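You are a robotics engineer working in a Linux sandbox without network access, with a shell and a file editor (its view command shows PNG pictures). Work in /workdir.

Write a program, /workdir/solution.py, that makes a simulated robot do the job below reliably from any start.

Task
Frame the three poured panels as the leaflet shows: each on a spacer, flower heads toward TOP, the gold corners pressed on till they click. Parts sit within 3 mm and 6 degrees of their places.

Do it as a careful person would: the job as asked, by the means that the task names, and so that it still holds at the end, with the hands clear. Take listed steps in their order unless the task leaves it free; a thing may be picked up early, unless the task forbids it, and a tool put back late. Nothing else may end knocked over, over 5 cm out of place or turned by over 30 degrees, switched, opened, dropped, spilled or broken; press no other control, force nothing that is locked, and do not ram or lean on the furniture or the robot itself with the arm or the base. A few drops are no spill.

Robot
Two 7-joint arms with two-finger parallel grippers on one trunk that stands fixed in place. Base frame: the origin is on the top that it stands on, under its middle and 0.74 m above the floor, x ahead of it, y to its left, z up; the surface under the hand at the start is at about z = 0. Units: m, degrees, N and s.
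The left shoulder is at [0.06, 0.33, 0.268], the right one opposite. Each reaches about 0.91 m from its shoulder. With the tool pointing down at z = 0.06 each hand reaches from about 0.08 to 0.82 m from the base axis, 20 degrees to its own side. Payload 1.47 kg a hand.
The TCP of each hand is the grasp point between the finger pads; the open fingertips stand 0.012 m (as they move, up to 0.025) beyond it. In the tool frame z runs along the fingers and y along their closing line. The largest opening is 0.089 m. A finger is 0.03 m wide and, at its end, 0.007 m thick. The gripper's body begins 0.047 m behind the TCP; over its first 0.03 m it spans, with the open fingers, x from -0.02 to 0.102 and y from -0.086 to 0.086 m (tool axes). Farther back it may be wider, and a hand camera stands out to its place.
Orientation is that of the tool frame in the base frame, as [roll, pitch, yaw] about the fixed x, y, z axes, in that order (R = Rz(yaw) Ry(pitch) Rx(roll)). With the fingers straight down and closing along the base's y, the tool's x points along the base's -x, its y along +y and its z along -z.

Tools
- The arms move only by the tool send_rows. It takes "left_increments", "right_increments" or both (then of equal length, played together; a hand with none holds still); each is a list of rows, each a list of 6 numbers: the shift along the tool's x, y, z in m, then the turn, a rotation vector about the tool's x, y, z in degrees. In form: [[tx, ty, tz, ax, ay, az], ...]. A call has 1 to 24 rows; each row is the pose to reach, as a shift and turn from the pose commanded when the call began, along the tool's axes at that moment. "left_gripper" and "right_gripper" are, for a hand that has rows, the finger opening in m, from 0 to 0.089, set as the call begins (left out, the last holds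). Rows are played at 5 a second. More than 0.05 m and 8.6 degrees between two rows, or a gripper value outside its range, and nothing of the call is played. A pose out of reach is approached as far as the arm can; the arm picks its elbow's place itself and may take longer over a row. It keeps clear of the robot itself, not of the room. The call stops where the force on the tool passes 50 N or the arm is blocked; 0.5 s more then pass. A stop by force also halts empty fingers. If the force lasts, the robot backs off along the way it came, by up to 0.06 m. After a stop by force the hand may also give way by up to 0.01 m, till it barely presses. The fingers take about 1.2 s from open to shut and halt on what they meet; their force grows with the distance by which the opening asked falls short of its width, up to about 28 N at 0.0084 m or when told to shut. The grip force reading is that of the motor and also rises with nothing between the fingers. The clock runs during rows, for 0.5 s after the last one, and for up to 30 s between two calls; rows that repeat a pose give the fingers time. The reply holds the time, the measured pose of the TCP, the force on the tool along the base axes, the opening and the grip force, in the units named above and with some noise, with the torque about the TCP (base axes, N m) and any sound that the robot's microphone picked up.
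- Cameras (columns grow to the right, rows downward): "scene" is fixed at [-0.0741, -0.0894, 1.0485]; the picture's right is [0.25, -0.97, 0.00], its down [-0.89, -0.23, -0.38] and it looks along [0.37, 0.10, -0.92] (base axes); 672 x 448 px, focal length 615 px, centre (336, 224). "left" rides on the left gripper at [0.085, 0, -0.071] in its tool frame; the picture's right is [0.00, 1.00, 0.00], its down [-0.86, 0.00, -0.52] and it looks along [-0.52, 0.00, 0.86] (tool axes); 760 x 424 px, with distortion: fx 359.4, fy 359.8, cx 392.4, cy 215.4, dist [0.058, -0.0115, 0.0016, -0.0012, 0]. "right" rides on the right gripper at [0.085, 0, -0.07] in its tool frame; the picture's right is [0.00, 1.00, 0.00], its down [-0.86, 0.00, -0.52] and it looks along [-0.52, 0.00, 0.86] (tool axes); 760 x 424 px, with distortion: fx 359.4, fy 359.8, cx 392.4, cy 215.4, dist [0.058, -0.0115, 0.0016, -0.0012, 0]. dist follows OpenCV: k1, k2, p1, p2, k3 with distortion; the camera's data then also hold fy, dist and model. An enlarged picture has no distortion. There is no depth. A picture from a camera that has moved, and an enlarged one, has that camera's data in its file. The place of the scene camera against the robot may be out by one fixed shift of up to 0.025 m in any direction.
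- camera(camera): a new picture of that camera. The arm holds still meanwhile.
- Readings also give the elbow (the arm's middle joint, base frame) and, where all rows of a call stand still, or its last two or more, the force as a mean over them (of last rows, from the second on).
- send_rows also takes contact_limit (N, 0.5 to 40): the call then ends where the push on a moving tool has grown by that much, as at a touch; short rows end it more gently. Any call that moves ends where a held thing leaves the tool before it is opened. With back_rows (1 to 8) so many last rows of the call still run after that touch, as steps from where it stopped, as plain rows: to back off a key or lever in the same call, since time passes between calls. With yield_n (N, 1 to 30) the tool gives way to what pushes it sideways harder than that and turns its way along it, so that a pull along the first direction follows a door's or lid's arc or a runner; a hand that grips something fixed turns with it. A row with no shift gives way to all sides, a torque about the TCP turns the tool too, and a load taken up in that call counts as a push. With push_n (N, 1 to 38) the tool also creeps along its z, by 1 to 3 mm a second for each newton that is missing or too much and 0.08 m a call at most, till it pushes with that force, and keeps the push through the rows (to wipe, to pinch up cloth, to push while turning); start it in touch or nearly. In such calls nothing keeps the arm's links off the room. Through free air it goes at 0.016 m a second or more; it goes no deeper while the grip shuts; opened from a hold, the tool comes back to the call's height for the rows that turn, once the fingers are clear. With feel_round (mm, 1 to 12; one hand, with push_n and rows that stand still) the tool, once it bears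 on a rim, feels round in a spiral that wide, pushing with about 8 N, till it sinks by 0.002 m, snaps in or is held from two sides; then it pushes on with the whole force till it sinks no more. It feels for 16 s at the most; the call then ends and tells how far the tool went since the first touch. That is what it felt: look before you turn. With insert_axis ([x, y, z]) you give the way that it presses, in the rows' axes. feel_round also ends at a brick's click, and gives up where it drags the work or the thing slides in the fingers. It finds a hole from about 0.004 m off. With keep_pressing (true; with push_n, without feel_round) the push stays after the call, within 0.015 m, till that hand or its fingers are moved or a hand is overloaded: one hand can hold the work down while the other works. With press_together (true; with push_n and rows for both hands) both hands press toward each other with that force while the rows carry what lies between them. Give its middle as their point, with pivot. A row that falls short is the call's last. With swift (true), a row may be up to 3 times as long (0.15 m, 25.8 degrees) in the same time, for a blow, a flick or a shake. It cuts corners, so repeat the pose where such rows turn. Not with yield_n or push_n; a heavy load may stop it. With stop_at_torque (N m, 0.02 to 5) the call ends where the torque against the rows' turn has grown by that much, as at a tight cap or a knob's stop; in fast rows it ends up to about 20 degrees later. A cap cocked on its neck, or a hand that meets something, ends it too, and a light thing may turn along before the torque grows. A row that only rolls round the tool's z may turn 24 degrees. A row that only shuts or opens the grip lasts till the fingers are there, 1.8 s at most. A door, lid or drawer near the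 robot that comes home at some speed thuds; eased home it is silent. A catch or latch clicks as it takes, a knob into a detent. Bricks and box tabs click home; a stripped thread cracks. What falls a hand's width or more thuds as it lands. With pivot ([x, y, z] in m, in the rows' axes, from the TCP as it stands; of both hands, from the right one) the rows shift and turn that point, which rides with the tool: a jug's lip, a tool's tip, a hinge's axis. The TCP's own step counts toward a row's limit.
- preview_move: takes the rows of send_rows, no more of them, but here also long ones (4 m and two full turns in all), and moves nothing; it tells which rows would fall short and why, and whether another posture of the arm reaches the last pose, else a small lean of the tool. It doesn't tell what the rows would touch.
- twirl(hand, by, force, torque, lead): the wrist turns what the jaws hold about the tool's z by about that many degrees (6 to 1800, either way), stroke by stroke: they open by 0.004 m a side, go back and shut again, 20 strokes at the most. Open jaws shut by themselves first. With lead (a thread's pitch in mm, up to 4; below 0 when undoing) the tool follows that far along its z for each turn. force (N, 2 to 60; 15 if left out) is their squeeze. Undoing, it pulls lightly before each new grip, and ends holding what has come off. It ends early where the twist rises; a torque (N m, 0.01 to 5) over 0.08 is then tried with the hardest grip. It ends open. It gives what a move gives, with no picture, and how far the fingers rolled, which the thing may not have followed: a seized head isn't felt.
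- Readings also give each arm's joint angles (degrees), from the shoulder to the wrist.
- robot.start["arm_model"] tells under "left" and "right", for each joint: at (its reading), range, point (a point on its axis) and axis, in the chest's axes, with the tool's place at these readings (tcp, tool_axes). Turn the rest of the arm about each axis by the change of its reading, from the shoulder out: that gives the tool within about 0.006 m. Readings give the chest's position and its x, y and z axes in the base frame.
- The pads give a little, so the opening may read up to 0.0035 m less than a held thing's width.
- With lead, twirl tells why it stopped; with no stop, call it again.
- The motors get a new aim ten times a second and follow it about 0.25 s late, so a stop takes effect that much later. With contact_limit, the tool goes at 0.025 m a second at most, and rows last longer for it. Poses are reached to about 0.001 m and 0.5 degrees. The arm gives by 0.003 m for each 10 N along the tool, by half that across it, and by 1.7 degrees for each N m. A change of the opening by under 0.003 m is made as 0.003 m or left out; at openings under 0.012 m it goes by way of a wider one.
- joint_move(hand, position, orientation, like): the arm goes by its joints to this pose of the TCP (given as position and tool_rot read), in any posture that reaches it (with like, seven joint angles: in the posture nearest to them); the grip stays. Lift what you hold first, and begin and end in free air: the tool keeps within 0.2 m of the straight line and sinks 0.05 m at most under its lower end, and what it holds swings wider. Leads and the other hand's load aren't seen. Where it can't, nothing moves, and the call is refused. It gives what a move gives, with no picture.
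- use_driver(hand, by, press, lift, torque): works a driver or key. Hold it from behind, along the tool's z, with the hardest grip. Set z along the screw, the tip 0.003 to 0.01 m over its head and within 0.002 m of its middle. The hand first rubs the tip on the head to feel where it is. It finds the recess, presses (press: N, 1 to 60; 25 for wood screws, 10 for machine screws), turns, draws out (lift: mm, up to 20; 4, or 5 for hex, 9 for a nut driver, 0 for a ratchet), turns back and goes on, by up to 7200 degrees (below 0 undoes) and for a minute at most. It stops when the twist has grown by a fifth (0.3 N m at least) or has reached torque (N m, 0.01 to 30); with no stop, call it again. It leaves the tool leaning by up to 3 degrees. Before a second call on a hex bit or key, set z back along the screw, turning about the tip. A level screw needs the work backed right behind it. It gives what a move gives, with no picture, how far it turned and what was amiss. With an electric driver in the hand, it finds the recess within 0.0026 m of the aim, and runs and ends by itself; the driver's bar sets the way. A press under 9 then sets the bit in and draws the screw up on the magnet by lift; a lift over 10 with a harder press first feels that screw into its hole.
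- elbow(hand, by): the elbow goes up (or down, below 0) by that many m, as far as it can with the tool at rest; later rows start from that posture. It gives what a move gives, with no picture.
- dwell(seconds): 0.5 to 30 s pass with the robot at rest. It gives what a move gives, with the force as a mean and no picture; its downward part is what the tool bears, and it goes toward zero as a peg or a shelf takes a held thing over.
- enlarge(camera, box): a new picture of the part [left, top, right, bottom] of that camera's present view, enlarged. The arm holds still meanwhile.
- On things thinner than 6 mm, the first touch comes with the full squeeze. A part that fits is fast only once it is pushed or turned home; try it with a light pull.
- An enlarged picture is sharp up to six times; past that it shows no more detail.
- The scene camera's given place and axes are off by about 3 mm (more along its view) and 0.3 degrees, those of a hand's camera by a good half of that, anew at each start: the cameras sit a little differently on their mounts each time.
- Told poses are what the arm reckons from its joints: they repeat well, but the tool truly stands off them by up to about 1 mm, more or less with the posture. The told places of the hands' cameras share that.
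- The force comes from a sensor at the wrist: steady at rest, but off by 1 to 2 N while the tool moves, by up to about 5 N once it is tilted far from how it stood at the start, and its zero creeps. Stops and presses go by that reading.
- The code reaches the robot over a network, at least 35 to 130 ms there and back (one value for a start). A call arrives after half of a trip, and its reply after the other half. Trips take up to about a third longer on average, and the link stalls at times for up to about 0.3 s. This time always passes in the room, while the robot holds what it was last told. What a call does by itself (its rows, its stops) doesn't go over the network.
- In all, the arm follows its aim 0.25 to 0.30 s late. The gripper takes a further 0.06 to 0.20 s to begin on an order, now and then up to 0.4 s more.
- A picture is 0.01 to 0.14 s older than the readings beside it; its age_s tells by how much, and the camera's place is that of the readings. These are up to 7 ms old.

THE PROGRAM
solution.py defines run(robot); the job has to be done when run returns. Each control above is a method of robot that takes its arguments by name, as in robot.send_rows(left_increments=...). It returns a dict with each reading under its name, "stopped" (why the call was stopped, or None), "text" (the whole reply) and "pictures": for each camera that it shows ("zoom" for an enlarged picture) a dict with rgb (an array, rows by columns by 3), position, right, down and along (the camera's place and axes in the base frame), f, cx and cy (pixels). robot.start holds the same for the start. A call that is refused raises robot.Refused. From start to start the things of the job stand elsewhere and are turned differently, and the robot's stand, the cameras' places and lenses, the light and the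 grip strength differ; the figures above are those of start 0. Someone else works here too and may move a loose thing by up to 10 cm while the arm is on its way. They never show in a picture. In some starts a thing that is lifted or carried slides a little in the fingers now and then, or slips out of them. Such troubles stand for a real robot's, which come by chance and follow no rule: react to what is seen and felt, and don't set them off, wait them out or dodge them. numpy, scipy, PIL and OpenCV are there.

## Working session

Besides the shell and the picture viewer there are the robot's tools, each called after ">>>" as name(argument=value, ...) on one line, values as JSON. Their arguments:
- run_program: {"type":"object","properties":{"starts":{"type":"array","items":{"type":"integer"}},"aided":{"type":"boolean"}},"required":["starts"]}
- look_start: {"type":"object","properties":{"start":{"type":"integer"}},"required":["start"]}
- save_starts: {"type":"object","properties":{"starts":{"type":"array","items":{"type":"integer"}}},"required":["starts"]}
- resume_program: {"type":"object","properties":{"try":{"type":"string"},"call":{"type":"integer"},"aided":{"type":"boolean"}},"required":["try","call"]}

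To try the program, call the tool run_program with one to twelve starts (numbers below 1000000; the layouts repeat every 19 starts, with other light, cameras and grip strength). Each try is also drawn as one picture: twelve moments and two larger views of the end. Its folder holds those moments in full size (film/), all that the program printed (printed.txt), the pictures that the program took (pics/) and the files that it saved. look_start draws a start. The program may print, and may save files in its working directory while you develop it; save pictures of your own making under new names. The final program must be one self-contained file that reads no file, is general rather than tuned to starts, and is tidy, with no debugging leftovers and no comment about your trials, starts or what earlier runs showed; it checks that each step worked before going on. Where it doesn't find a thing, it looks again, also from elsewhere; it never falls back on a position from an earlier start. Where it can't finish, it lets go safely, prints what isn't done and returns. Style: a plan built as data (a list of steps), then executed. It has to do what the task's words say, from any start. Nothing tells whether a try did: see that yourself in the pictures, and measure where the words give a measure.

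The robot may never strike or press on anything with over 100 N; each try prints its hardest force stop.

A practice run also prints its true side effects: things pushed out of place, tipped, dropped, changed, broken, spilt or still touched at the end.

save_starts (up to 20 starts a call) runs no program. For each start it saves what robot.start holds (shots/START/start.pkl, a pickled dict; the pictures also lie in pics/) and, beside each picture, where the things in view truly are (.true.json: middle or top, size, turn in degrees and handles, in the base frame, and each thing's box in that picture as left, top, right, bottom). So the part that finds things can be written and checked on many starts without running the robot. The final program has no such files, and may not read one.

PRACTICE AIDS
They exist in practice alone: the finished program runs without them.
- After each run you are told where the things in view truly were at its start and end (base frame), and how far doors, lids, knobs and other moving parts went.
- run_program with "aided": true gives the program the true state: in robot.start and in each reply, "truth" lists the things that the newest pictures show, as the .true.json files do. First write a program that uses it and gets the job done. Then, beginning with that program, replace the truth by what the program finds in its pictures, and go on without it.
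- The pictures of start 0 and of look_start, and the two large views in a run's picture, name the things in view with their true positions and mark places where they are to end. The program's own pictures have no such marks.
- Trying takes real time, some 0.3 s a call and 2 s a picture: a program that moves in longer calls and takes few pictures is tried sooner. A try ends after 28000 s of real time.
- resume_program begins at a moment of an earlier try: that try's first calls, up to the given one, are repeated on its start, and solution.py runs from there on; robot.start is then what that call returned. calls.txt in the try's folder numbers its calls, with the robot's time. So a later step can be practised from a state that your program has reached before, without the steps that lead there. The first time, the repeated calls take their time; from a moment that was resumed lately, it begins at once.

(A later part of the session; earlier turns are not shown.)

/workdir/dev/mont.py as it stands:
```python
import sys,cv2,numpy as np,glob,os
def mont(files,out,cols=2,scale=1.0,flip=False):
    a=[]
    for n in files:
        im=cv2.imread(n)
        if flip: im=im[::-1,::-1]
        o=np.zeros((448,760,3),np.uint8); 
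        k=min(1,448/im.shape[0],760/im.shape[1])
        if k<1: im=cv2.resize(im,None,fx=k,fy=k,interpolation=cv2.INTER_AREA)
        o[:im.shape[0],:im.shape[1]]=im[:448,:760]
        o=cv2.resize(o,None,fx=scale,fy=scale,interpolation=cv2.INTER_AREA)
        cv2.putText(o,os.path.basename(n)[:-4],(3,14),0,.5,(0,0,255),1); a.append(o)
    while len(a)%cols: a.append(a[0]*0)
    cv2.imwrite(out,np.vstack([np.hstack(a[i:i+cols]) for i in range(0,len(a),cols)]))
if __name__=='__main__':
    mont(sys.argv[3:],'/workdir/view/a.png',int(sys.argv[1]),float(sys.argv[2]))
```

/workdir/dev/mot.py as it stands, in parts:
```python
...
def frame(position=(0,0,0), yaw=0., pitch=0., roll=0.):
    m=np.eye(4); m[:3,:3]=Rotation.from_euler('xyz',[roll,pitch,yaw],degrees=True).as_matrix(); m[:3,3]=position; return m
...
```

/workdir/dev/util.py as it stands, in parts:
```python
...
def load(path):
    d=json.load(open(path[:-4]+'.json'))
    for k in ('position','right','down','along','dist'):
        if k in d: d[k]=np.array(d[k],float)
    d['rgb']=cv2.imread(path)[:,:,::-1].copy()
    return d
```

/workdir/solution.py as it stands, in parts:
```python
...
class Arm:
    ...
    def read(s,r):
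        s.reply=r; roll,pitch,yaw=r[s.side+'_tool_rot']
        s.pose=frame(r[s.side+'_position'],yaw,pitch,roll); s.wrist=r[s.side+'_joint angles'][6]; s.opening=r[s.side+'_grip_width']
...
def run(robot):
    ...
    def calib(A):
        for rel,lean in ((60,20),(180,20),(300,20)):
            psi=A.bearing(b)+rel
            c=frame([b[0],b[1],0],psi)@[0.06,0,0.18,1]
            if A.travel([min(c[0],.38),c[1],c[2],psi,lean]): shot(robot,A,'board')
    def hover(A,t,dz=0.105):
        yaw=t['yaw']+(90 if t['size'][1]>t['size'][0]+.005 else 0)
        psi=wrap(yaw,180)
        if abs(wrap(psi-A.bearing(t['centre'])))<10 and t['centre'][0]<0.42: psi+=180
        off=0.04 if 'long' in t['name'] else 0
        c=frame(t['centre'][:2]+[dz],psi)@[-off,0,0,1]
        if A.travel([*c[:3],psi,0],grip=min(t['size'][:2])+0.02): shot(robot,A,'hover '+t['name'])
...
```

>>> run_program(starts=[17,12], aided=true)

```text
start 17: the program ran to its end; ended at 81 s after 61 calls; force stops 0; side effects: none; picture: runs/010_start17/film.png
truly, at the start (base frame, m): backing board middle [0.308, -0.272, 0.012], turned -92.0 degrees; spacer block middle [0.21, -0.498, 0.011], turned -99.0 degrees; blue canvas panel middle [0.334, -0.69, 0.012], turned -99.0 degrees; spacer block middle [0.197, -0.582, 0.011], turned -99.0 degrees; teal canvas panel middle [0.362, -0.522, 0.012], turned -99.0 degrees; spacer block middle [0.183, -0.666, 0.011], turned -99.0 degrees; purple canvas panel middle [0.348, -0.606, 0.012], turned -99.0 degrees; long moulding middle [0.312, 0.125, 0.016], turned 180.0 degrees; long moulding middle [0.312, 0.077, 0.016], turned 180.0 degrees; short moulding middle [0.312, 0.029, 0.016], turned 180.0 degrees; short moulding middle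 [0.312, -0.019, 0.016], turned 180.0 degrees; corner block middle [0.37, -0.09, 0.016], turned -7.0 degrees; corner block middle [0.464, -0.085, 0.012], turned -40.0 degrees; corner block middle [0.48, -0.008, 0.012], turned 174.0 degrees; moulding tray middle [0.312, 0.025, 0.006], turned -90.0 degrees; triptych leaflet middle [0.576, -0.346, 0.133], turned -91.0 degrees
truly, at the end (base frame, m): backing board middle [0.308, -0.272, 0.012], turned -92.0 degrees; spacer block middle [0.21, -0.498, 0.011], turned -99.0 degrees; blue canvas panel middle [0.334, -0.69, 0.012], turned -99.0 degrees; spacer block middle [0.197, -0.582, 0.011], turned -99.0 degrees; teal canvas panel middle [0.362, -0.522, 0.012], turned -99.0 degrees; spacer block middle [0.183, -0.666, 0.011], turned -99.0 degrees; purple canvas panel middle [0.348, -0.606, 0.012], turned -99.0 degrees; long moulding middle [0.312, 0.125, 0.016], turned 180.0 degrees; long moulding middle [0.312, 0.077, 0.016], turned 180.0 degrees; short moulding middle [0.312, 0.029, 0.016], turned 180.0 degrees; short moulding middle [0.312, -0.019, 0.016], turned 180.0 degrees; corner block middle [0.289, -0.075, 0.016], turned -99.0 degrees; corner block middle [0.37, -0.09, 0.016], turned -7.0 degrees; corner block middle [0.464, -0.085, 0.012], turned -40.0 degrees; corner block middle [0.48, -0.008, 0.012], turned 174.0 degrees; moulding tray middle [0.312, 0.025, 0.006], turned -90.0 degrees

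start 12: the program ran to its end; ended at 106 s after 72 calls; force stops 0; side effects: none; picture: runs/010_start12/film.png
truly, at the start (base frame, m): backing board middle [0.206, -0.094, 0.012], turned -86.0 degrees; spacer block middle [0.224, -0.321, 0.011], turned -90.0 degrees; blue canvas panel middle [0.376, -0.492, 0.012], turned -90.0 degrees; spacer block middle [0.224, -0.406, 0.011], turned -90.0 degrees; teal canvas panel middle [0.377, -0.322, 0.012], turned -90.0 degrees; spacer block middle [0.223, -0.491, 0.011], turned -90.0 degrees; purple canvas panel middle [0.377, -0.407, 0.012], turned -90.0 degrees; long moulding middle [0.312, 0.325, 0.016], turned -180.0 degrees; long moulding middle [0.312, 0.277, 0.016], turned -180.0 degrees; short moulding middle [0.312, 0.229, 0.016], turned -180.0 degrees; short moulding middle [0.312, 0.181, 0.016], turned -180.0 degrees; corner block middle [0.481, 0.242, 0.012], turned -12.0 degrees; corner block middle [0.332, 0.142, 0.016], turned -25.0 degrees; corner block middle [0.242, 0.117, 0.016], turned 75.0 degrees; corner block middle [0.402, 0.128, 0.021], turned -90.0 degrees; panel tray middle [0.309, -0.407, 0.006], turned -90.0 degrees
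truly, at the end (base frame, m): backing board middle [0.206, -0.094, 0.012], turned -86.0 degrees; spacer block middle [0.224, -0.321, 0.011], turned -90.0 degrees; blue canvas panel middle [0.376, -0.492, 0.012], turned -90.0 degrees; spacer block middle [0.224, -0.406, 0.011], turned -90.0 degrees; teal canvas panel middle [0.377, -0.322, 0.012], turned -90.0 degrees; spacer block middle [0.223, -0.491, 0.011], turned -90.0 degrees; purple canvas panel middle [0.377, -0.407, 0.012], turned -90.0 degrees; long moulding middle [0.312, 0.325, 0.016], turned -180.0 degrees; long moulding middle [0.312, 0.277, 0.016], turned -180.0 degrees; short moulding middle [0.312, 0.229, 0.016], turned -180.0 degrees; short moulding middle [0.312, 0.181, 0.016], turned -180.0 degrees; corner block middle [0.481, 0.242, 0.012], turned -12.0 degrees; corner block middle [0.332, 0.142, 0.016], turned -25.0 degrees; corner block middle [0.242, 0.117, 0.016], turned 75.0 degrees; corner block middle [0.402, 0.128, 0.021], turned -90.0 degrees; moulding tray middle [0.312, 0.225, 0.006], turned -90.0 degrees
```

```bash
cd /workdir; python3 dev/mont.py 4 0.5 $(ls runs/010_start12/pics/*.png | tail -n +4)
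```

```text
(no output)
```

View /workdir/view/a.png

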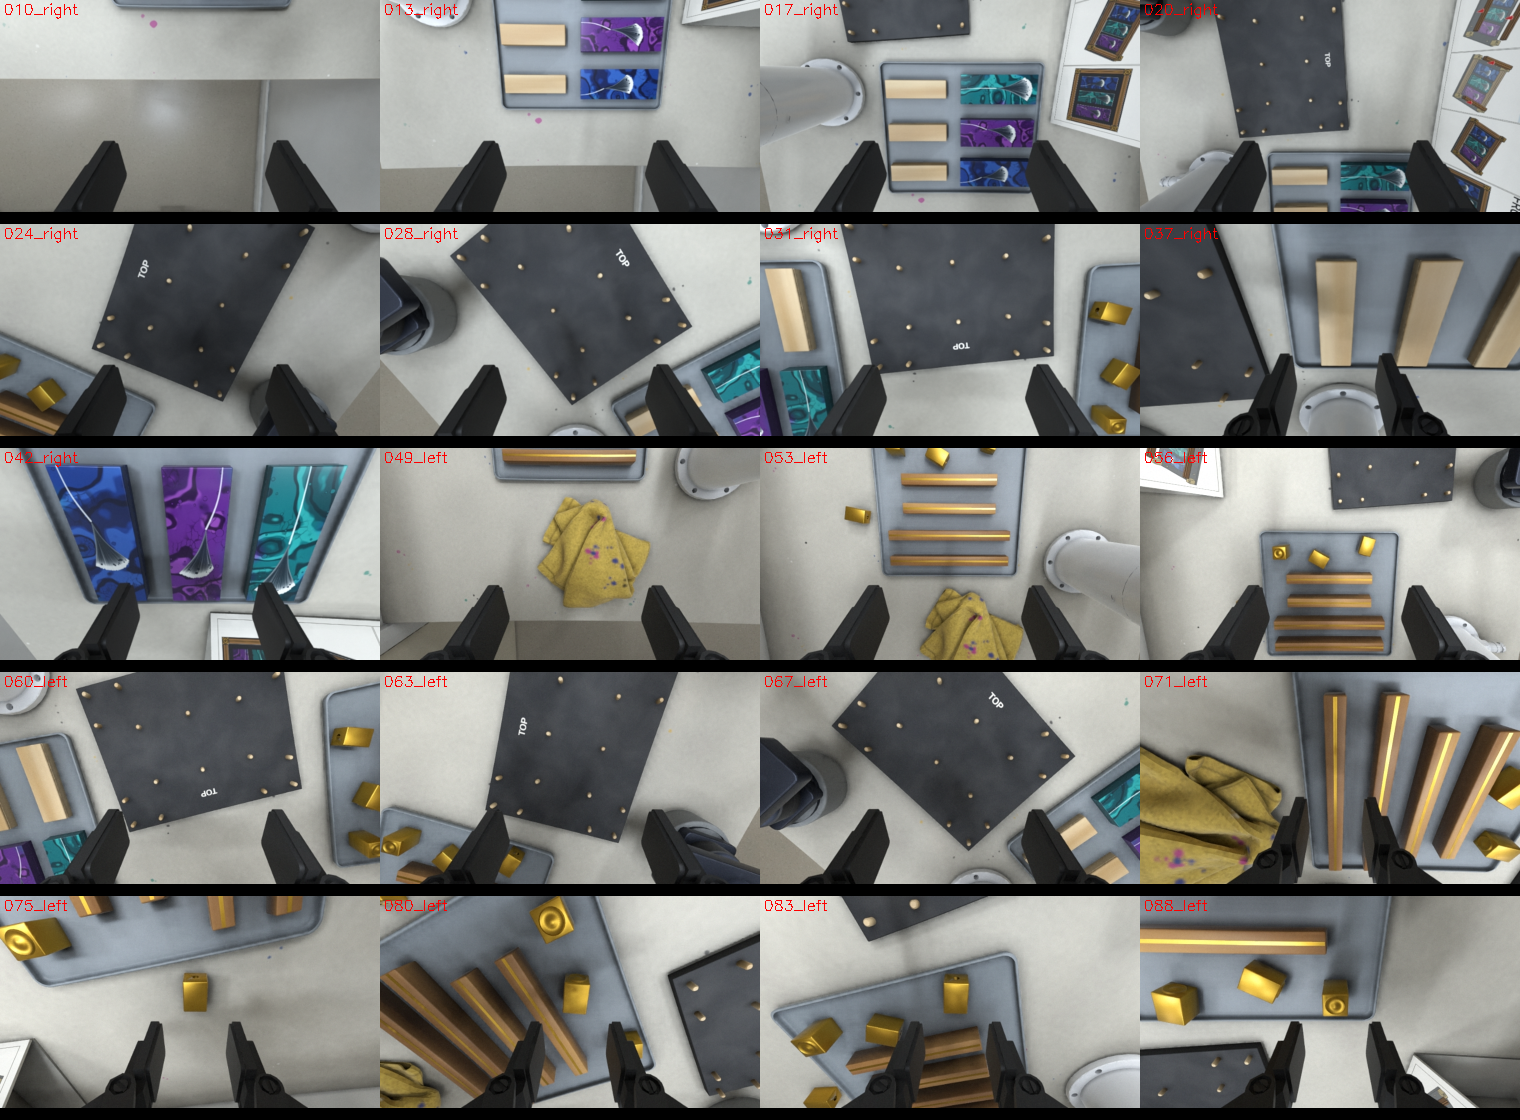

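```bash
cd /workdir; python3 - <<'EOF'
t=open('solution.py').read()
t=t.replace("[0.06,0,0.18,1]","[0.015,0,0.19,1]").replace("off=0.04 if 'long' in t['name'] else 0","off=0.04 if 'long' in t['name'] else 0.025 if 'corner' in t['name'] else 0").replace("dz=0.105","dz=0.095")
open('solution.py','w').write(t)
EOF
```

```text
(no output)
```

>>> run_program(starts=[0,2,22,5,9,14,25,18], aided=true)

```text
start 0: the program ran to its end; ended at 79 s after 68 calls; force stops 0; side effects: none; picture: runs/011_start0/film.png
truly, at the start (base frame, m): backing board middle [0.256, 0.023, 0.012], turned -22.0 degrees; spacer block middle [0.234, -0.212, 0.011], turned -90.0 degrees; blue canvas panel middle [0.388, -0.382, 0.012], turned -90.0 degrees; spacer block middle [0.234, -0.297, 0.011], turned -90.0 degrees; teal canvas panel middle [0.387, -0.212, 0.012], turned -90.0 degrees; spacer block middle [0.235, -0.382, 0.011], turned -90.0 degrees; purple canvas panel middle [0.387, -0.297, 0.012], turned -90.0 degrees; long moulding middle [0.312, 0.425, 0.016], turned -180.0 degrees; long moulding middle [0.312, 0.377, 0.016], turned -180.0 degrees; short moulding middle [0.312, 0.329, 0.016], turned -180.0 degrees; short moulding middle [0.312, 0.281, 0.016], turned -180.0 degrees; corner block middle [0.336, 0.208, 0.016], turned 166.0 degrees; corner block middle [0.293, 0.219, 0.016], turned -93.0 degrees; corner block middle [0.466, 0.23, 0.012], turned -179.0 degrees; corner block middle [0.424, 0.211, 0.016], turned 162.0 degrees; moulding tray middle [0.312, 0.325, 0.006], turned -90.0 degrees
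truly, at the end (base frame, m): backing board middle [0.256, 0.023, 0.012], turned -22.0 degrees; spacer block middle [0.234, -0.212, 0.011], turned -90.0 degrees; blue canvas panel middle [0.388, -0.382, 0.012], turned -90.0 degrees; spacer block middle [0.234, -0.297, 0.011], turned -90.0 degrees; teal canvas panel middle [0.387, -0.212, 0.012], turned -90.0 degrees; spacer block middle [0.235, -0.382, 0.011], turned -90.0 degrees; purple canvas panel middle [0.387, -0.297, 0.012], turned -90.0 degrees; long moulding middle [0.312, 0.425, 0.016], turned -180.0 degrees; long moulding middle [0.312, 0.377, 0.016], turned -180.0 degrees; short moulding middle [0.312, 0.329, 0.016], turned -180.0 degrees; short moulding middle [0.312, 0.281, 0.016], turned -180.0 degrees; corner block middle [0.336, 0.208, 0.016], turned 166.0 degrees; corner block middle [0.293, 0.219, 0.016], turned -93.0 degrees; corner block middle [0.466, 0.23, 0.012], turned -179.0 degrees; corner block middle [0.424, 0.211, 0.016], turned 162.0 degrees; moulding tray middle [0.312, 0.325, 0.006], turned -90.0 degrees

start 2: the program ran to its end; ended at 71 s after 67 calls; force stops 0; side effects: none; picture: runs/011_start2/film.png
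truly, at the start (base frame, m): backing board middle [0.298, 0.065, 0.012], turned -99.0 degrees; blue canvas panel middle [0.359, -0.329, 0.012], turned -91.0 degrees; teal canvas panel middle [0.362, -0.159, 0.012], turned -91.0 degrees; purple canvas panel middle [0.36, -0.244, 0.012], turned -91.0 degrees; long moulding middle [0.312, 0.475, 0.016], turned 180.0 degrees; long moulding middle [0.312, 0.427, 0.016], turned 180.0 degrees; short moulding middle [0.312, 0.379, 0.016], turned 180.0 degrees; short moulding middle [0.312, 0.331, 0.016], turned -180.0 degrees; corner block middle [0.201, 0.274, 0.016], turned 159.0 degrees; corner block middle [0.281, 0.292, 0.016], turned -156.0 degrees; corner block middle [0.466, 0.302, 0.012], turned -103.0 degrees; corner block middle [0.46, 0.244, 0.012], turned 87.0 degrees; triptych leaflet middle [0.598, 0.092, 0.133], turned -90.0 degrees; panel tray middle [0.292, -0.242, 0.006], turned -91.0 degrees; moulding tray middle [0.312, 0.375, 0.006], turned -90.0 degrees
truly, at the end (base frame, m): backing board middle [0.298, 0.065, 0.012], turned -99.0 degrees; spacer block middle [0.208, -0.13, 0.011], turned 91.0 degrees; blue canvas panel middle [0.359, -0.329, 0.012], turned -91.0 degrees; spacer block middle [0.207, -0.241, 0.011], turned -91.0 degrees; teal canvas panel middle [0.362, -0.159, 0.012], turned -91.0 degrees; spacer block middle [0.208, -0.305, 0.011], turned 75.0 degrees; purple canvas panel middle [0.36, -0.244, 0.012], turned -91.0 degrees; long moulding middle [0.312, 0.475, 0.016], turned 180.0 degrees; long moulding middle [0.312, 0.427, 0.016], turned 180.0 degrees; short moulding middle [0.312, 0.379, 0.016], turned 180.0 degrees; short moulding middle [0.312, 0.331, 0.016], turned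 -180.0 degrees; corner block middle [0.201, 0.274, 0.016], turned 159.0 degrees; corner block middle [0.281, 0.292, 0.016], turned -156.0 degrees; corner block middle [0.466, 0.302, 0.012], turned -103.0 degrees; corner block middle [0.46, 0.244, 0.012], turned 87.0 degrees; triptych leaflet middle [0.598, 0.092, 0.133], turned -90.0 degrees

start 22: the program ran to its end; ended at 86 s after 70 calls; force stops 0; side effects: none; picture: runs/011_start22/film.png
truly, at the start (base frame, m): backing board middle [0.332, -0.002, 0.012], turned -9.0 degrees; spacer block middle [0.244, -0.206, 0.011], turned -93.0 degrees; blue canvas panel middle [0.387, -0.384, 0.012], turned -93.0 degrees; spacer block middle [0.238, -0.267, 0.011], turned -94.0 degrees; teal canvas panel middle [0.397, -0.215, 0.012], turned -93.0 degrees; spacer block middle [0.234, -0.376, 0.011], turned -93.0 degrees; purple canvas panel middle [0.392, -0.3, 0.012], turned -93.0 degrees; long moulding middle [0.322, 0.398, 0.016], turned 179.0 degrees; long moulding middle [0.321, 0.35, 0.016], turned 179.0 degrees; short moulding middle [0.32, 0.302, 0.016], turned 179.0 degrees; short moulding middle [0.319, 0.254, 0.016], turned 179.0 degrees; corner block middle [0.22, 0.193, 0.016], turned -170.0 degrees; corner block middle [0.305, 0.2, 0.016], turned 115.0 degrees; corner block middle [0.347, 0.201, 0.021], turned -91.0 degrees; corner block middle [0.407, 0.199, 0.021], turned -91.0 degrees; moulding tray middle [0.32, 0.298, 0.006], turned -91.0 degrees
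truly, at the end (base frame, m): backing board middle [0.332, -0.002, 0.012], turned -9.0 degrees; spacer block middle [0.244, -0.206, 0.011], turned -93.0 degrees; blue canvas panel middle [0.387, -0.384, 0.012], turned -93.0 degrees; spacer block middle [0.238, -0.267, 0.011], turned -94.0 degrees; teal canvas panel middle [0.397, -0.215, 0.012], turned -93.0 degrees; spacer block middle [0.234, -0.376, 0.011], turned -93.0 degrees; purple canvas panel middle [0.392, -0.3, 0.012], turned -93.0 degrees; long moulding middle [0.322, 0.398, 0.016], turned 179.0 degrees; long moulding middle [0.321, 0.35, 0.016], turned 179.0 degrees; short moulding middle [0.32, 0.302, 0.016], turned 179.0 degrees; short moulding middle [0.319, 0.254, 0.016], turned 179.0 degrees; corner block middle [0.22, 0.193, 0.016], turned -170.0 degrees; corner block middle [0.305, 0.2, 0.016], turned 115.0 degrees; corner block middle [0.347, 0.201, 0.021], turned -91.0 degrees; corner block middle [0.407, 0.199, 0.021], turned -91.0 degrees; moulding tray middle [0.32, 0.298, 0.006], turned -91.0 degrees

start 5: the program ran to its end; ended at 81 s after 68 calls; force stops 0; side effects: none; picture: runs/011_start5/film.png
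truly, at the start (base frame, m): backing board middle [0.305, -0.016, 0.012], turned -170.0 degrees; spacer block middle [0.223, -0.252, 0.011], turned -91.0 degrees; blue canvas panel middle [0.372, -0.425, 0.012], turned -91.0 degrees; spacer block middle [0.221, -0.337, 0.011], turned -91.0 degrees; teal canvas panel middle [0.376, -0.255, 0.012], turned -91.0 degrees; spacer block middle [0.219, -0.422, 0.011], turned -91.0 degrees; purple canvas panel middle [0.374, -0.34, 0.012], turned -91.0 degrees; long moulding middle [0.312, 0.375, 0.016], turned -180.0 degrees; long moulding middle [0.312, 0.327, 0.016], turned -180.0 degrees; short moulding middle [0.312, 0.279, 0.016], turned -180.0 degrees; short moulding middle [0.312, 0.231, 0.016], turned -180.0 degrees; corner block middle [0.429, 0.234, 0.016], turned -81.0 degrees; corner block middle [0.247, 0.178, 0.016], turned -125.0 degrees; corner block middle [0.387, 0.168, 0.016], turned 155.0 degrees; corner block middle [0.483, 0.241, 0.012], turned -139.0 degrees; triptych leaflet middle [0.592, -0.015, 0.133], turned -92.0 degrees
truly, at the end (base frame, m): backing board middle [0.305, -0.016, 0.012], turned -170.0 degrees; spacer block middle [0.223, -0.252, 0.011], turned -91.0 degrees; blue canvas panel middle [0.372, -0.425, 0.012], turned -91.0 degrees; spacer block middle [0.221, -0.337, 0.011], turned -91.0 degrees; teal canvas panel middle [0.376, -0.255, 0.012], turned -91.0 degrees; spacer block middle [0.219, -0.422, 0.011], turned -91.0 degrees; purple canvas panel middle [0.374, -0.34, 0.012], turned -91.0 degrees; long moulding middle [0.312, 0.375, 0.016], turned -180.0 degrees; long moulding middle [0.312, 0.327, 0.016], turned -180.0 degrees; short moulding middle [0.312, 0.279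, 0.016], turned -180.0 degrees; short moulding middle [0.312, 0.231, 0.016], turned -180.0 degrees; corner block middle [0.429, 0.234, 0.016], turned -81.0 degrees; corner block middle [0.247, 0.178, 0.016], turned -125.0 degrees; corner block middle [0.387, 0.168, 0.016], turned 155.0 degrees; corner block middle [0.483, 0.241, 0.012], turned -139.0 degrees; moulding tray middle [0.312, 0.275, 0.006], turned -90.0 degrees

start 9: the program ran to its end; ended at 69 s after 63 calls; force stops 0; side effects: none; picture: runs/011_start9/film.png
truly, at the start (base frame, m): backing board middle [0.307, 0.067, 0.012], turned -88.0 degrees; spacer block middle [0.232, -0.16, 0.011], turned -90.0 degrees; blue canvas panel middle [0.385, -0.33, 0.012], turned -90.0 degrees; spacer block middle [0.232, -0.245, 0.011], turned -90.0 degrees; teal canvas panel middle [0.385, -0.16, 0.012], turned -90.0 degrees; spacer block middle [0.232, -0.33, 0.011], turned -90.0 degrees; purple canvas panel middle [0.385, -0.245, 0.012], turned -90.0 degrees; long moulding middle [0.312, 0.475, 0.016], turned -180.0 degrees; long moulding middle [0.312, 0.427, 0.016], turned -180.0 degrees; short moulding middle [0.312, 0.379, 0.016], turned 180.0 degrees; short moulding middle [0.312, 0.331, 0.016], turned 180.0 degrees; corner block middle [0.197, 0.263, 0.016], turned -80.0 degrees; corner block middle [0.203, 0.311, 0.016], turned 17.0 degrees; corner block middle [0.465, 0.311, 0.012], turned 90.0 degrees; corner block middle [0.423, 0.287, 0.016], turned 88.0 degrees; moulding tray middle [0.312, 0.375, 0.006], turned -90.0 degrees
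truly, at the end (base frame, m): backing board middle [0.307, 0.067, 0.012], turned -88.0 degrees; spacer block middle [0.232, -0.16, 0.011], turned -90.0 degrees; blue canvas panel middle [0.385, -0.33, 0.012], turned -90.0 degrees; spacer block middle [0.232, -0.245, 0.011], turned -90.0 degrees; teal canvas panel middle [0.385, -0.16, 0.012], turned -90.0 degrees; spacer block middle [0.232, -0.33, 0.011], turned -90.0 degrees; purple canvas panel middle [0.385, -0.245, 0.012], turned -90.0 degrees; long moulding middle [0.312, 0.475, 0.016], turned -180.0 degrees; long moulding middle [0.312, 0.427, 0.016], turned -180.0 degrees; short moulding middle [0.312, 0.379, 0.016], turned 180.0 degrees; short moulding middle [0.312, 0.331, 0.016], turned 180.0 degrees; corner block middle [0.197, 0.263, 0.016], turned -80.0 degrees; corner block middle [0.203, 0.311, 0.016], turned 17.0 degrees; corner block middle [0.465, 0.311, 0.012], turned 90.0 degrees; corner block middle [0.423, 0.287, 0.016], turned 88.0 degrees; moulding tray middle [0.312, 0.375, 0.006], turned -90.0 degrees
left [  0.1927   0.2876   0.095  280.       0.    ] left hand would fall short: row 5 (row 5: joint 2, 4 at its end (1 is at the shoulder); short by 0.005 m and 0.0 degrees; another posture of the arm reaches the last pose)
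left [ 0.1791  0.3037  0.095  17.      0.    ] left hand would fall short: row 14 (row 14: the arm would meet the robot's body; short by 0.039 m and 0.0 degrees; no clear posture reaches the last pose from here; it does with the tool turned by [7.0, 13.0, 0.0] degrees about the base axes)

start 14: the program ran to its end; ended at 81 s after 69 calls; force stops 0; side effects: none; picture: runs/011_start14/film.png
truly, at the start (base frame, m): backing board middle [0.269, 0.023, 0.012], turned -79.0 degrees; spacer block middle [0.227, -0.22, 0.011], turned -88.0 degrees; blue canvas panel middle [0.396, -0.382, 0.012], turned -88.0 degrees; spacer block middle [0.226, -0.292, 0.011], turned 62.0 degrees; teal canvas panel middle [0.38, -0.216, 0.012], turned -88.0 degrees; spacer block middle [0.232, -0.39, 0.011], turned -88.0 degrees; purple canvas panel middle [0.383, -0.301, 0.012], turned -88.0 degrees; long moulding middle [0.312, 0.425, 0.016], turned -180.0 degrees; long moulding middle [0.312, 0.377, 0.016], turned -180.0 degrees; short moulding middle [0.312, 0.329, 0.016], turned -180.0 degrees; short moulding middle [0.312, 0.281, 0.016], turned -180.0 degrees; corner block middle [0.37, 0.215, 0.016], turned -15.0 degrees; corner block middle [0.471, 0.196, 0.012], turned -61.0 degrees; corner block middle [0.425, 0.3, 0.016], turned -121.0 degrees; corner block middle [0.487, 0.31, 0.012], turned 178.0 degrees; triptych leaflet middle [0.599, 0.015, 0.133], turned -90.0 degrees
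truly, at the end (base frame, m): backing board middle [0.269, 0.023, 0.012], turned -79.0 degrees; spacer block middle [0.227, -0.22, 0.011], turned -88.0 degrees; blue canvas panel middle [0.396, -0.382, 0.012], turned -88.0 degrees; spacer block middle [0.226, -0.292, 0.011], turned 62.0 degrees; teal canvas panel middle [0.38, -0.216, 0.012], turned -88.0 degrees; spacer block middle [0.232, -0.39, 0.011], turned -88.0 degrees; purple canvas panel middle [0.383, -0.301, 0.012], turned -88.0 degrees; long moulding middle [0.312, 0.425, 0.016], turned -180.0 degrees; long moulding middle [0.312, 0.377, 0.016], turned -180.0 degrees; short moulding middle [0.312, 0.329, 0.016], turned -180.0 degrees; short moulding middle [0.312, 0.281, 0.016], turned -180.0 degrees; corner block middle [0.37, 0.215, 0.016], turned -15.0 degrees; corner block middle [0.471, 0.196, 0.012], turned -61.0 degrees; corner block middle [0.425, 0.3, 0.016], turned -121.0 degrees; corner block middle [0.487, 0.31, 0.012], turned 178.0 degrees; moulding tray middle [0.312, 0.325, 0.006], turned -90.0 degrees

start 25: the program ran to its end; ended at 76 s after 68 calls; force stops 0; side effects: none; picture: runs/011_start25/film.png
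truly, at the start (base frame, m): backing board middle [0.332, -0.008, 0.012], turned 13.0 degrees; spacer block middle [0.232, -0.21, 0.011], turned -90.0 degrees; blue canvas panel middle [0.385, -0.38, 0.012], turned -90.0 degrees; spacer block middle [0.232, -0.295, 0.011], turned -90.0 degrees; teal canvas panel middle [0.393, -0.209, 0.012], turned 83.0 degrees; spacer block middle [0.232, -0.38, 0.011], turned -90.0 degrees; purple canvas panel middle [0.385, -0.295, 0.012], turned -90.0 degrees; long moulding middle [0.339, 0.415, 0.016], turned 176.0 degrees; long moulding middle [0.336, 0.367, 0.016], turned 176.0 degrees; short moulding middle [0.333, 0.319, 0.016], turned 176.0 degrees; short moulding middle [0.33, 0.271, 0.016], turned 176.0 degrees; corner block middle [0.236, 0.224, 0.021], turned -94.0 degrees; corner block middle [0.296, 0.22, 0.021], turned -94.0 degrees; corner block middle [0.408, 0.207, 0.016], turned -130.0 degrees; corner block middle [0.484, 0.297, 0.012], turned 18.0 degrees; triptych leaflet middle [0.599, 0.015, 0.133], turned -90.0 degrees
truly, at the end (base frame, m): backing board middle [0.332, -0.008, 0.012], turned 13.0 degrees; spacer block middle [0.232, -0.21, 0.011], turned -90.0 degrees; blue canvas panel middle [0.385, -0.38, 0.012], turned -90.0 degrees; spacer block middle [0.232, -0.295, 0.011], turned -90.0 degrees; teal canvas panel middle [0.393, -0.209, 0.012], turned 83.0 degrees; spacer block middle [0.232, -0.38, 0.011], turned -90.0 degrees; purple canvas panel middle [0.385, -0.295, 0.012], turned -90.0 degrees; long moulding middle [0.339, 0.415, 0.016], turned 176.0 degrees; long moulding middle [0.336, 0.367, 0.016], turned 176.0 degrees; short moulding middle [0.333, 0.319, 0.016], turned 176.0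 degrees; short moulding middle [0.33, 0.271, 0.016], turned 176.0 degrees; corner block middle [0.236, 0.224, 0.021], turned -94.0 degrees; corner block middle [0.296, 0.22, 0.021], turned -94.0 degrees; corner block middle [0.408, 0.207, 0.016], turned -130.0 degrees; corner block middle [0.484, 0.297, 0.012], turned 18.0 degrees; moulding tray middle [0.333, 0.315, 0.006], turned -94.0 degrees

start 18: the program ran to its end; ended at 70 s after 61 calls; force stops 0; side effects: none; picture: runs/011_start18/film.png
truly, at the start (base frame, m): backing board middle [0.299, -0.271, 0.012], turned 9.0 degrees; spacer block middle [0.207, -0.487, 0.011], turned -103.0 degrees; blue canvas panel middle [0.317, -0.688, 0.012], turned -103.0 degrees; spacer block middle [0.188, -0.57, 0.011], turned -103.0 degrees; teal canvas panel middle [0.356, -0.522, 0.012], turned -103.0 degrees; spacer block middle [0.181, -0.616, 0.011], turned -103.0 degrees; purple canvas panel middle [0.336, -0.605, 0.012], turned -103.0 degrees; long moulding middle [0.327, 0.123, 0.016], turned 177.0 degrees; long moulding middle [0.324, 0.075, 0.016], turned 177.0 degrees; short moulding middle [0.322, 0.027, 0.016], turned 177.0 degrees; short moulding middle [0.319, -0.021, 0.016], turned 177.0 degrees; corner block middle [0.202, -0.041, 0.016], turned 74.0 degrees; corner block middle [0.286, -0.072, 0.021], turned -93.0 degrees; corner block middle [0.434, 0.015, 0.016], turned 80.0 degrees; corner block middle [0.389, -0.079, 0.016], turned -179.0 degrees; moulding tray middle [0.322, 0.023, 0.006], turned -93.0 degrees
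truly, at the end (base frame, m): backing board middle [0.299, -0.271, 0.012], turned 9.0 degrees; spacer block middle [0.207, -0.487, 0.011], turned -103.0 degrees; blue canvas panel middle [0.317, -0.688, 0.012], turned -103.0 degrees; spacer block middle [0.188, -0.57, 0.011], turned -103.0 degrees; teal canvas panel middle [0.356, -0.522, 0.012], turned -103.0 degrees; spacer block middle [0.181, -0.616, 0.011], turned -103.0 degrees; purple canvas panel middle [0.336, -0.605, 0.012], turned -103.0 degrees; long moulding middle [0.327, 0.123, 0.016], turned 177.0 degrees; long moulding middle [0.324, 0.075, 0.016], turned 177.0 degrees; short moulding middle [0.322, 0.027, 0.016], turned 177.0 degrees; short moulding middle [0.319, -0.021, 0.016], turned 177.0 degrees; corner block middle [0.202, -0.041, 0.016], turned 74.0 degrees; corner block middle [0.286, -0.072, 0.021], turned -93.0 degrees; corner block middle [0.434, 0.015, 0.016], turned 80.0 degrees; corner block middle [0.389, -0.079, 0.016], turned -179.0 degrees; moulding tray middle [0.322, 0.023, 0.006], turned -93.0 degrees
```

```bash
cd /workdir; cat > dev/col.py <<'EOF'
import sys; sys.path.insert(0,'dev')
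from mot import *; import glob
def project(p,P):
    c=(P-p['position'])@np.array([p['right'],p['down'],p['along']]).T
    x,y=c[:,0]/c[:,2],c[:,1]/c[:,2]
    k1,k2,p1,p2,k3=p['dist']; r2=x*x+y*y; k=1+k1*r2+k2*r2*r2
    x,y=x*k+2*p1*x*y+p2*(r2+2*x*x),y*k+p1*(r2+2*y*y)+2*p2*x*y
    return np.c_[p['cx']+p['f']*x,p['cy']+p['fy']*y]
pts={}
rng=np.random.default_rng(0)
for f in sorted(glob.glob('runs/01[01]_*/log.pkl')):
    L=pickle.load(open(f,'rb'))
    for h in('left','right'):
        ws=[]
        for e in L:
            if e['hand']!=h: continue
            im=e['pic']['rgb'][::4,::4].reshape(-1,3).astype(float); v=im.mean(1); s=1-im.min(1)/(im.max(1)+1)
            m=(v>np.percentile(v,70))&(s<.25)&(im.max(1)<250); w=np.median(im[m],0); ws.append(w)
        ws=np.array(ws); W=np.median(ws/ws.mean(1,keepdims=True),0)
        print(f[5:16],h,W.round(2),'spread',(ws/ws.mean(1,keepdims=True)).std(0).round(3),'lvl',ws.mean(1).min().round(),ws.mean(1).max().round(),'f',L[0]['pic']['f'] if h=='right' else L[-1]['pic']['f'])
        for e in L:
            if e['hand']!=h: continue
            p=e['pic']; im=cv2.GaussianBlur(p['rgb'].astype(np.float32),(0,0),1)/W
            for t in e['truth']:
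                n=t['name'].split()[-1] if 'panel' not in t['name'] or 'tray' in t['name'] else t['name'].split()[0]
                sz=np.array(t['size'][:2])*.6; z=t['foot_top_z'][1] if 'foot_top_z' in t else .02
                if 'corner' in t['name']: n='corner'; sz*=.8
                if n=='board': z=.012
                if n=='tray': z=.004
                if n in('leaflet',): continue
                P=np.c_[(rng.random((40,2))-.5)*sz,np.zeros(40),np.ones(40)]@frame([*t['centre'][:2],z],t.get('yaw',0)).T
                if ((P[0,:3]-p['position'])@p['along'])<.05: continue
                uv=project(p,P[:,:3]).round().astype(int); ok=(uv[:,0]>0)&(uv[:,0]<760)&(uv[:,1]>0)&(uv[:,1]<255)
                pts.setdefault(n,[]).append(im[uv[ok,1],uv[ok,0]])
img=np.full((700,1400,3),255,np.uint8)
cols=dict(board=(0,0,0),tray=(150,150,150),block=(0,180,255),corner=(0,0,255),moulding=(30,70,140),blue=(255,0,0),teal=(150,150,0),purple=(200,0,200))
for n,a in pts.items():
    a=np.vstack(a); hsv=cv2.cvtColor((a/255).astype(np.float32)[None],cv2.COLOR_RGB2HSV)[0]
    print(n,len(a),'H',np.percentile(hsv[:,0],[5,25,50,75,95]).round(),'S',np.percentile(hsv[:,1],[5,25,50,75,95]).round(2),'V',np.percentile(hsv[:,2],[5,50,95]).round(2))
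    for hh,s,v in hsv[rng.permutation(len(hsv))[:3000]]:
        c=cols.get(n,(0,200,0))
        cv2.circle(img,(int(hh*700/360),int(699-s*699)),1,c,-1)
        if hh<70: cv2.circle(img,(700+int(hh*10),int(699-s*699)),1,c,-1)
cv2.imwrite('view/a.png',cv2.resize(img,None,fx=.75,fy=.75,interpolation=cv2.INTER_AREA))
EOF
python3 dev/col.py
```

```text
010_start12 left [1.01 1.01 0.98] spread [0.007 0.004 0.009] lvl 167.0 217.0 f 359.4Traceback (most recent call last):
  File "/workdir/dev/col.py", line 26, in <module>
    sz=np.array(t['size'][:2])*.6; z=t['foot_top_z'][1] if 'foot_top_z' in t else .02
                ~^^^^^^^^
KeyError: 'size'
```

View /workdir/view/a.png

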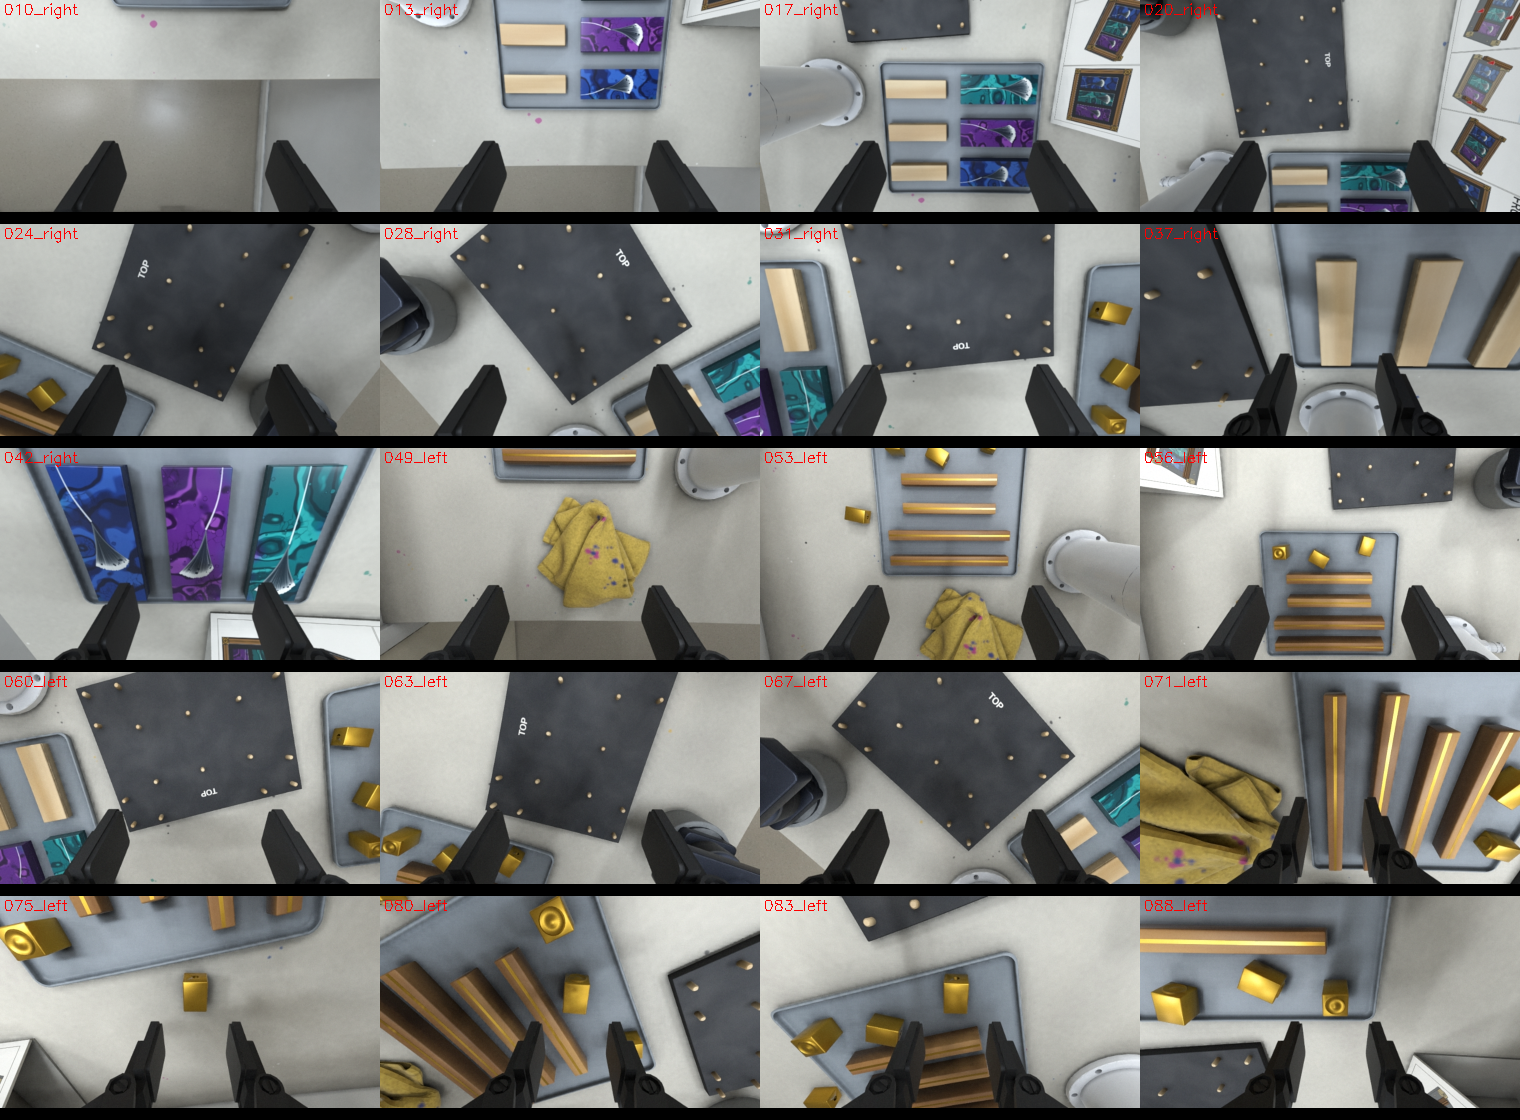

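```bash
cd /workdir; sed -i "s/                sz=np.array(t\['size'\]\[:2\])/                sz=np.array(t.get('size',[.12,.12])[:2])/" dev/col.py; rm view/a.png; python3 dev/col.py
```

```text
010_start12 left [1.01 1.01 0.98] spread [0.007 0.004 0.009] lvl 167.0 217.0 f 359.4
010_start12 right [1.   1.01 0.99] spread [0.002 0.001 0.003] lvl 164.0 202.0 f 359.4
010_start17 left [1.06 1.01 0.93] spread [0.014 0.003 0.015] lvl 158.0 205.0 f 359.4
010_start17 right [1.03 1.02 0.96] spread [0.003 0.001 0.003] lvl 184.0 223.0 f 359.4
011_start0/ left [1.07 1.02 0.91] spread [0.003 0.001 0.002] lvl 175.0 224.0 f 359.4
011_start0/ right [1.06 1.01 0.92] spread [0.006 0.003 0.008] lvl 140.0 199.0 f 359.4
011_start14 left [1.07 1.01 0.92] spread [0.012 0.003 0.013] lvl 158.0 212.0 f 359.4
011_start14 right [1.07 1.01 0.93] spread [0.009 0.003 0.012] lvl 162.0 205.0 f 359.4
011_start18 left [1.05 1.02 0.93] spread [0.012 0.002 0.014] lvl 131.0 191.0 f 359.4
011_start18 right [1.02 1.02 0.95] spread [0.004 0.002 0.004] lvl 165.0 206.0 f 359.4
011_start2/ left [1.04 1.02 0.94] spread [0.004 0.002 0.005] lvl 151.0 221.0 f 359.4
011_start2/ right [1.05 1.01 0.93] spread [0.008 0.003 0.009] lvl 126.0 207.0 f 359.4
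011_start22 left [1.09 1.02 0.9 ] spread [0.005 0.002 0.005] lvl 151.0 209.0 f 359.4
011_start22 right [1.09 1.02 0.9 ] spread [0.008 0.003 0.011] lvl 126.0 184.0 f 359.4
011_start25 left [1.04 1.   0.96] spread [0.002 0.001 0.002] lvl 153.0 208.0 f 359.4
011_start25 right [1.04 1.01 0.94] spread [0.016 0.006 0.022] lvl 114.0 178.0 f 359.4
011_start5/ left [0.98 1.02 1.  ] spread [0.006 0.002 0.007] lvl 124.0 183.0 f 359.4
011_start5/ right [1.01 1.02 0.97] spread [0.014 0.004 0.018] lvl 183.0 208.0 f 359.4
011_start9/ left [1.08 1.01 0.91] spread [0.009 0.003 0.011] lvl 145.0 203.0 f 359.4
011_start9/ right [1.08 1.02 0.91] spread [0.01  0.004 0.012] lvl 120.0 216.0 f 359.4
board 2528 H [212. 222. 224. 227. 233.] S [0.08 0.09 0.11 0.12 0.14] V [0.2  0.28 0.36]
block 3698 H [ 33.  35.  36.  37. 217.] S [0.12 0.24 0.28 0.33 0.39] V [0.45 0.75 0.89]
blue 1090 H [ 36. 216. 221. 226. 230.] S [0.05 0.15 0.4  0.63 0.73] V [0.23 0.48 0.91]
teal 1182 H [ 43. 186. 190. 195. 216.] S [0.04 0.34 0.58 0.7  0.77] V [0.26 0.47 0.75]
purple 957 H [ 32. 219. 262. 270. 272.] S [0.05 0.2  0.47 0.63 0.69] V [0.2  0.48 0.78]
moulding 3966 H [ 28.  31.  36.  42. 221.] S [0.12 0.38 0.47 0.55 0.68] V [0.36 0.63 0.89]
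corner 4980 H [41. 42. 43. 45. 68.] S [0.3  0.67 0.72 0.75 0.78] V [0.4  0.63 0.97]
t-shirt 232 H [ 44.  46.  47. 223. 235.] S [0.01 0.11 0.47 0.54 0.55] V [0.25 0.63 0.76]
tray 1383 H [ 27.  33. 216. 219. 263.] S [0.07 0.13 0.17 0.45 0.63] V [0.18 0.47 0.74]
```

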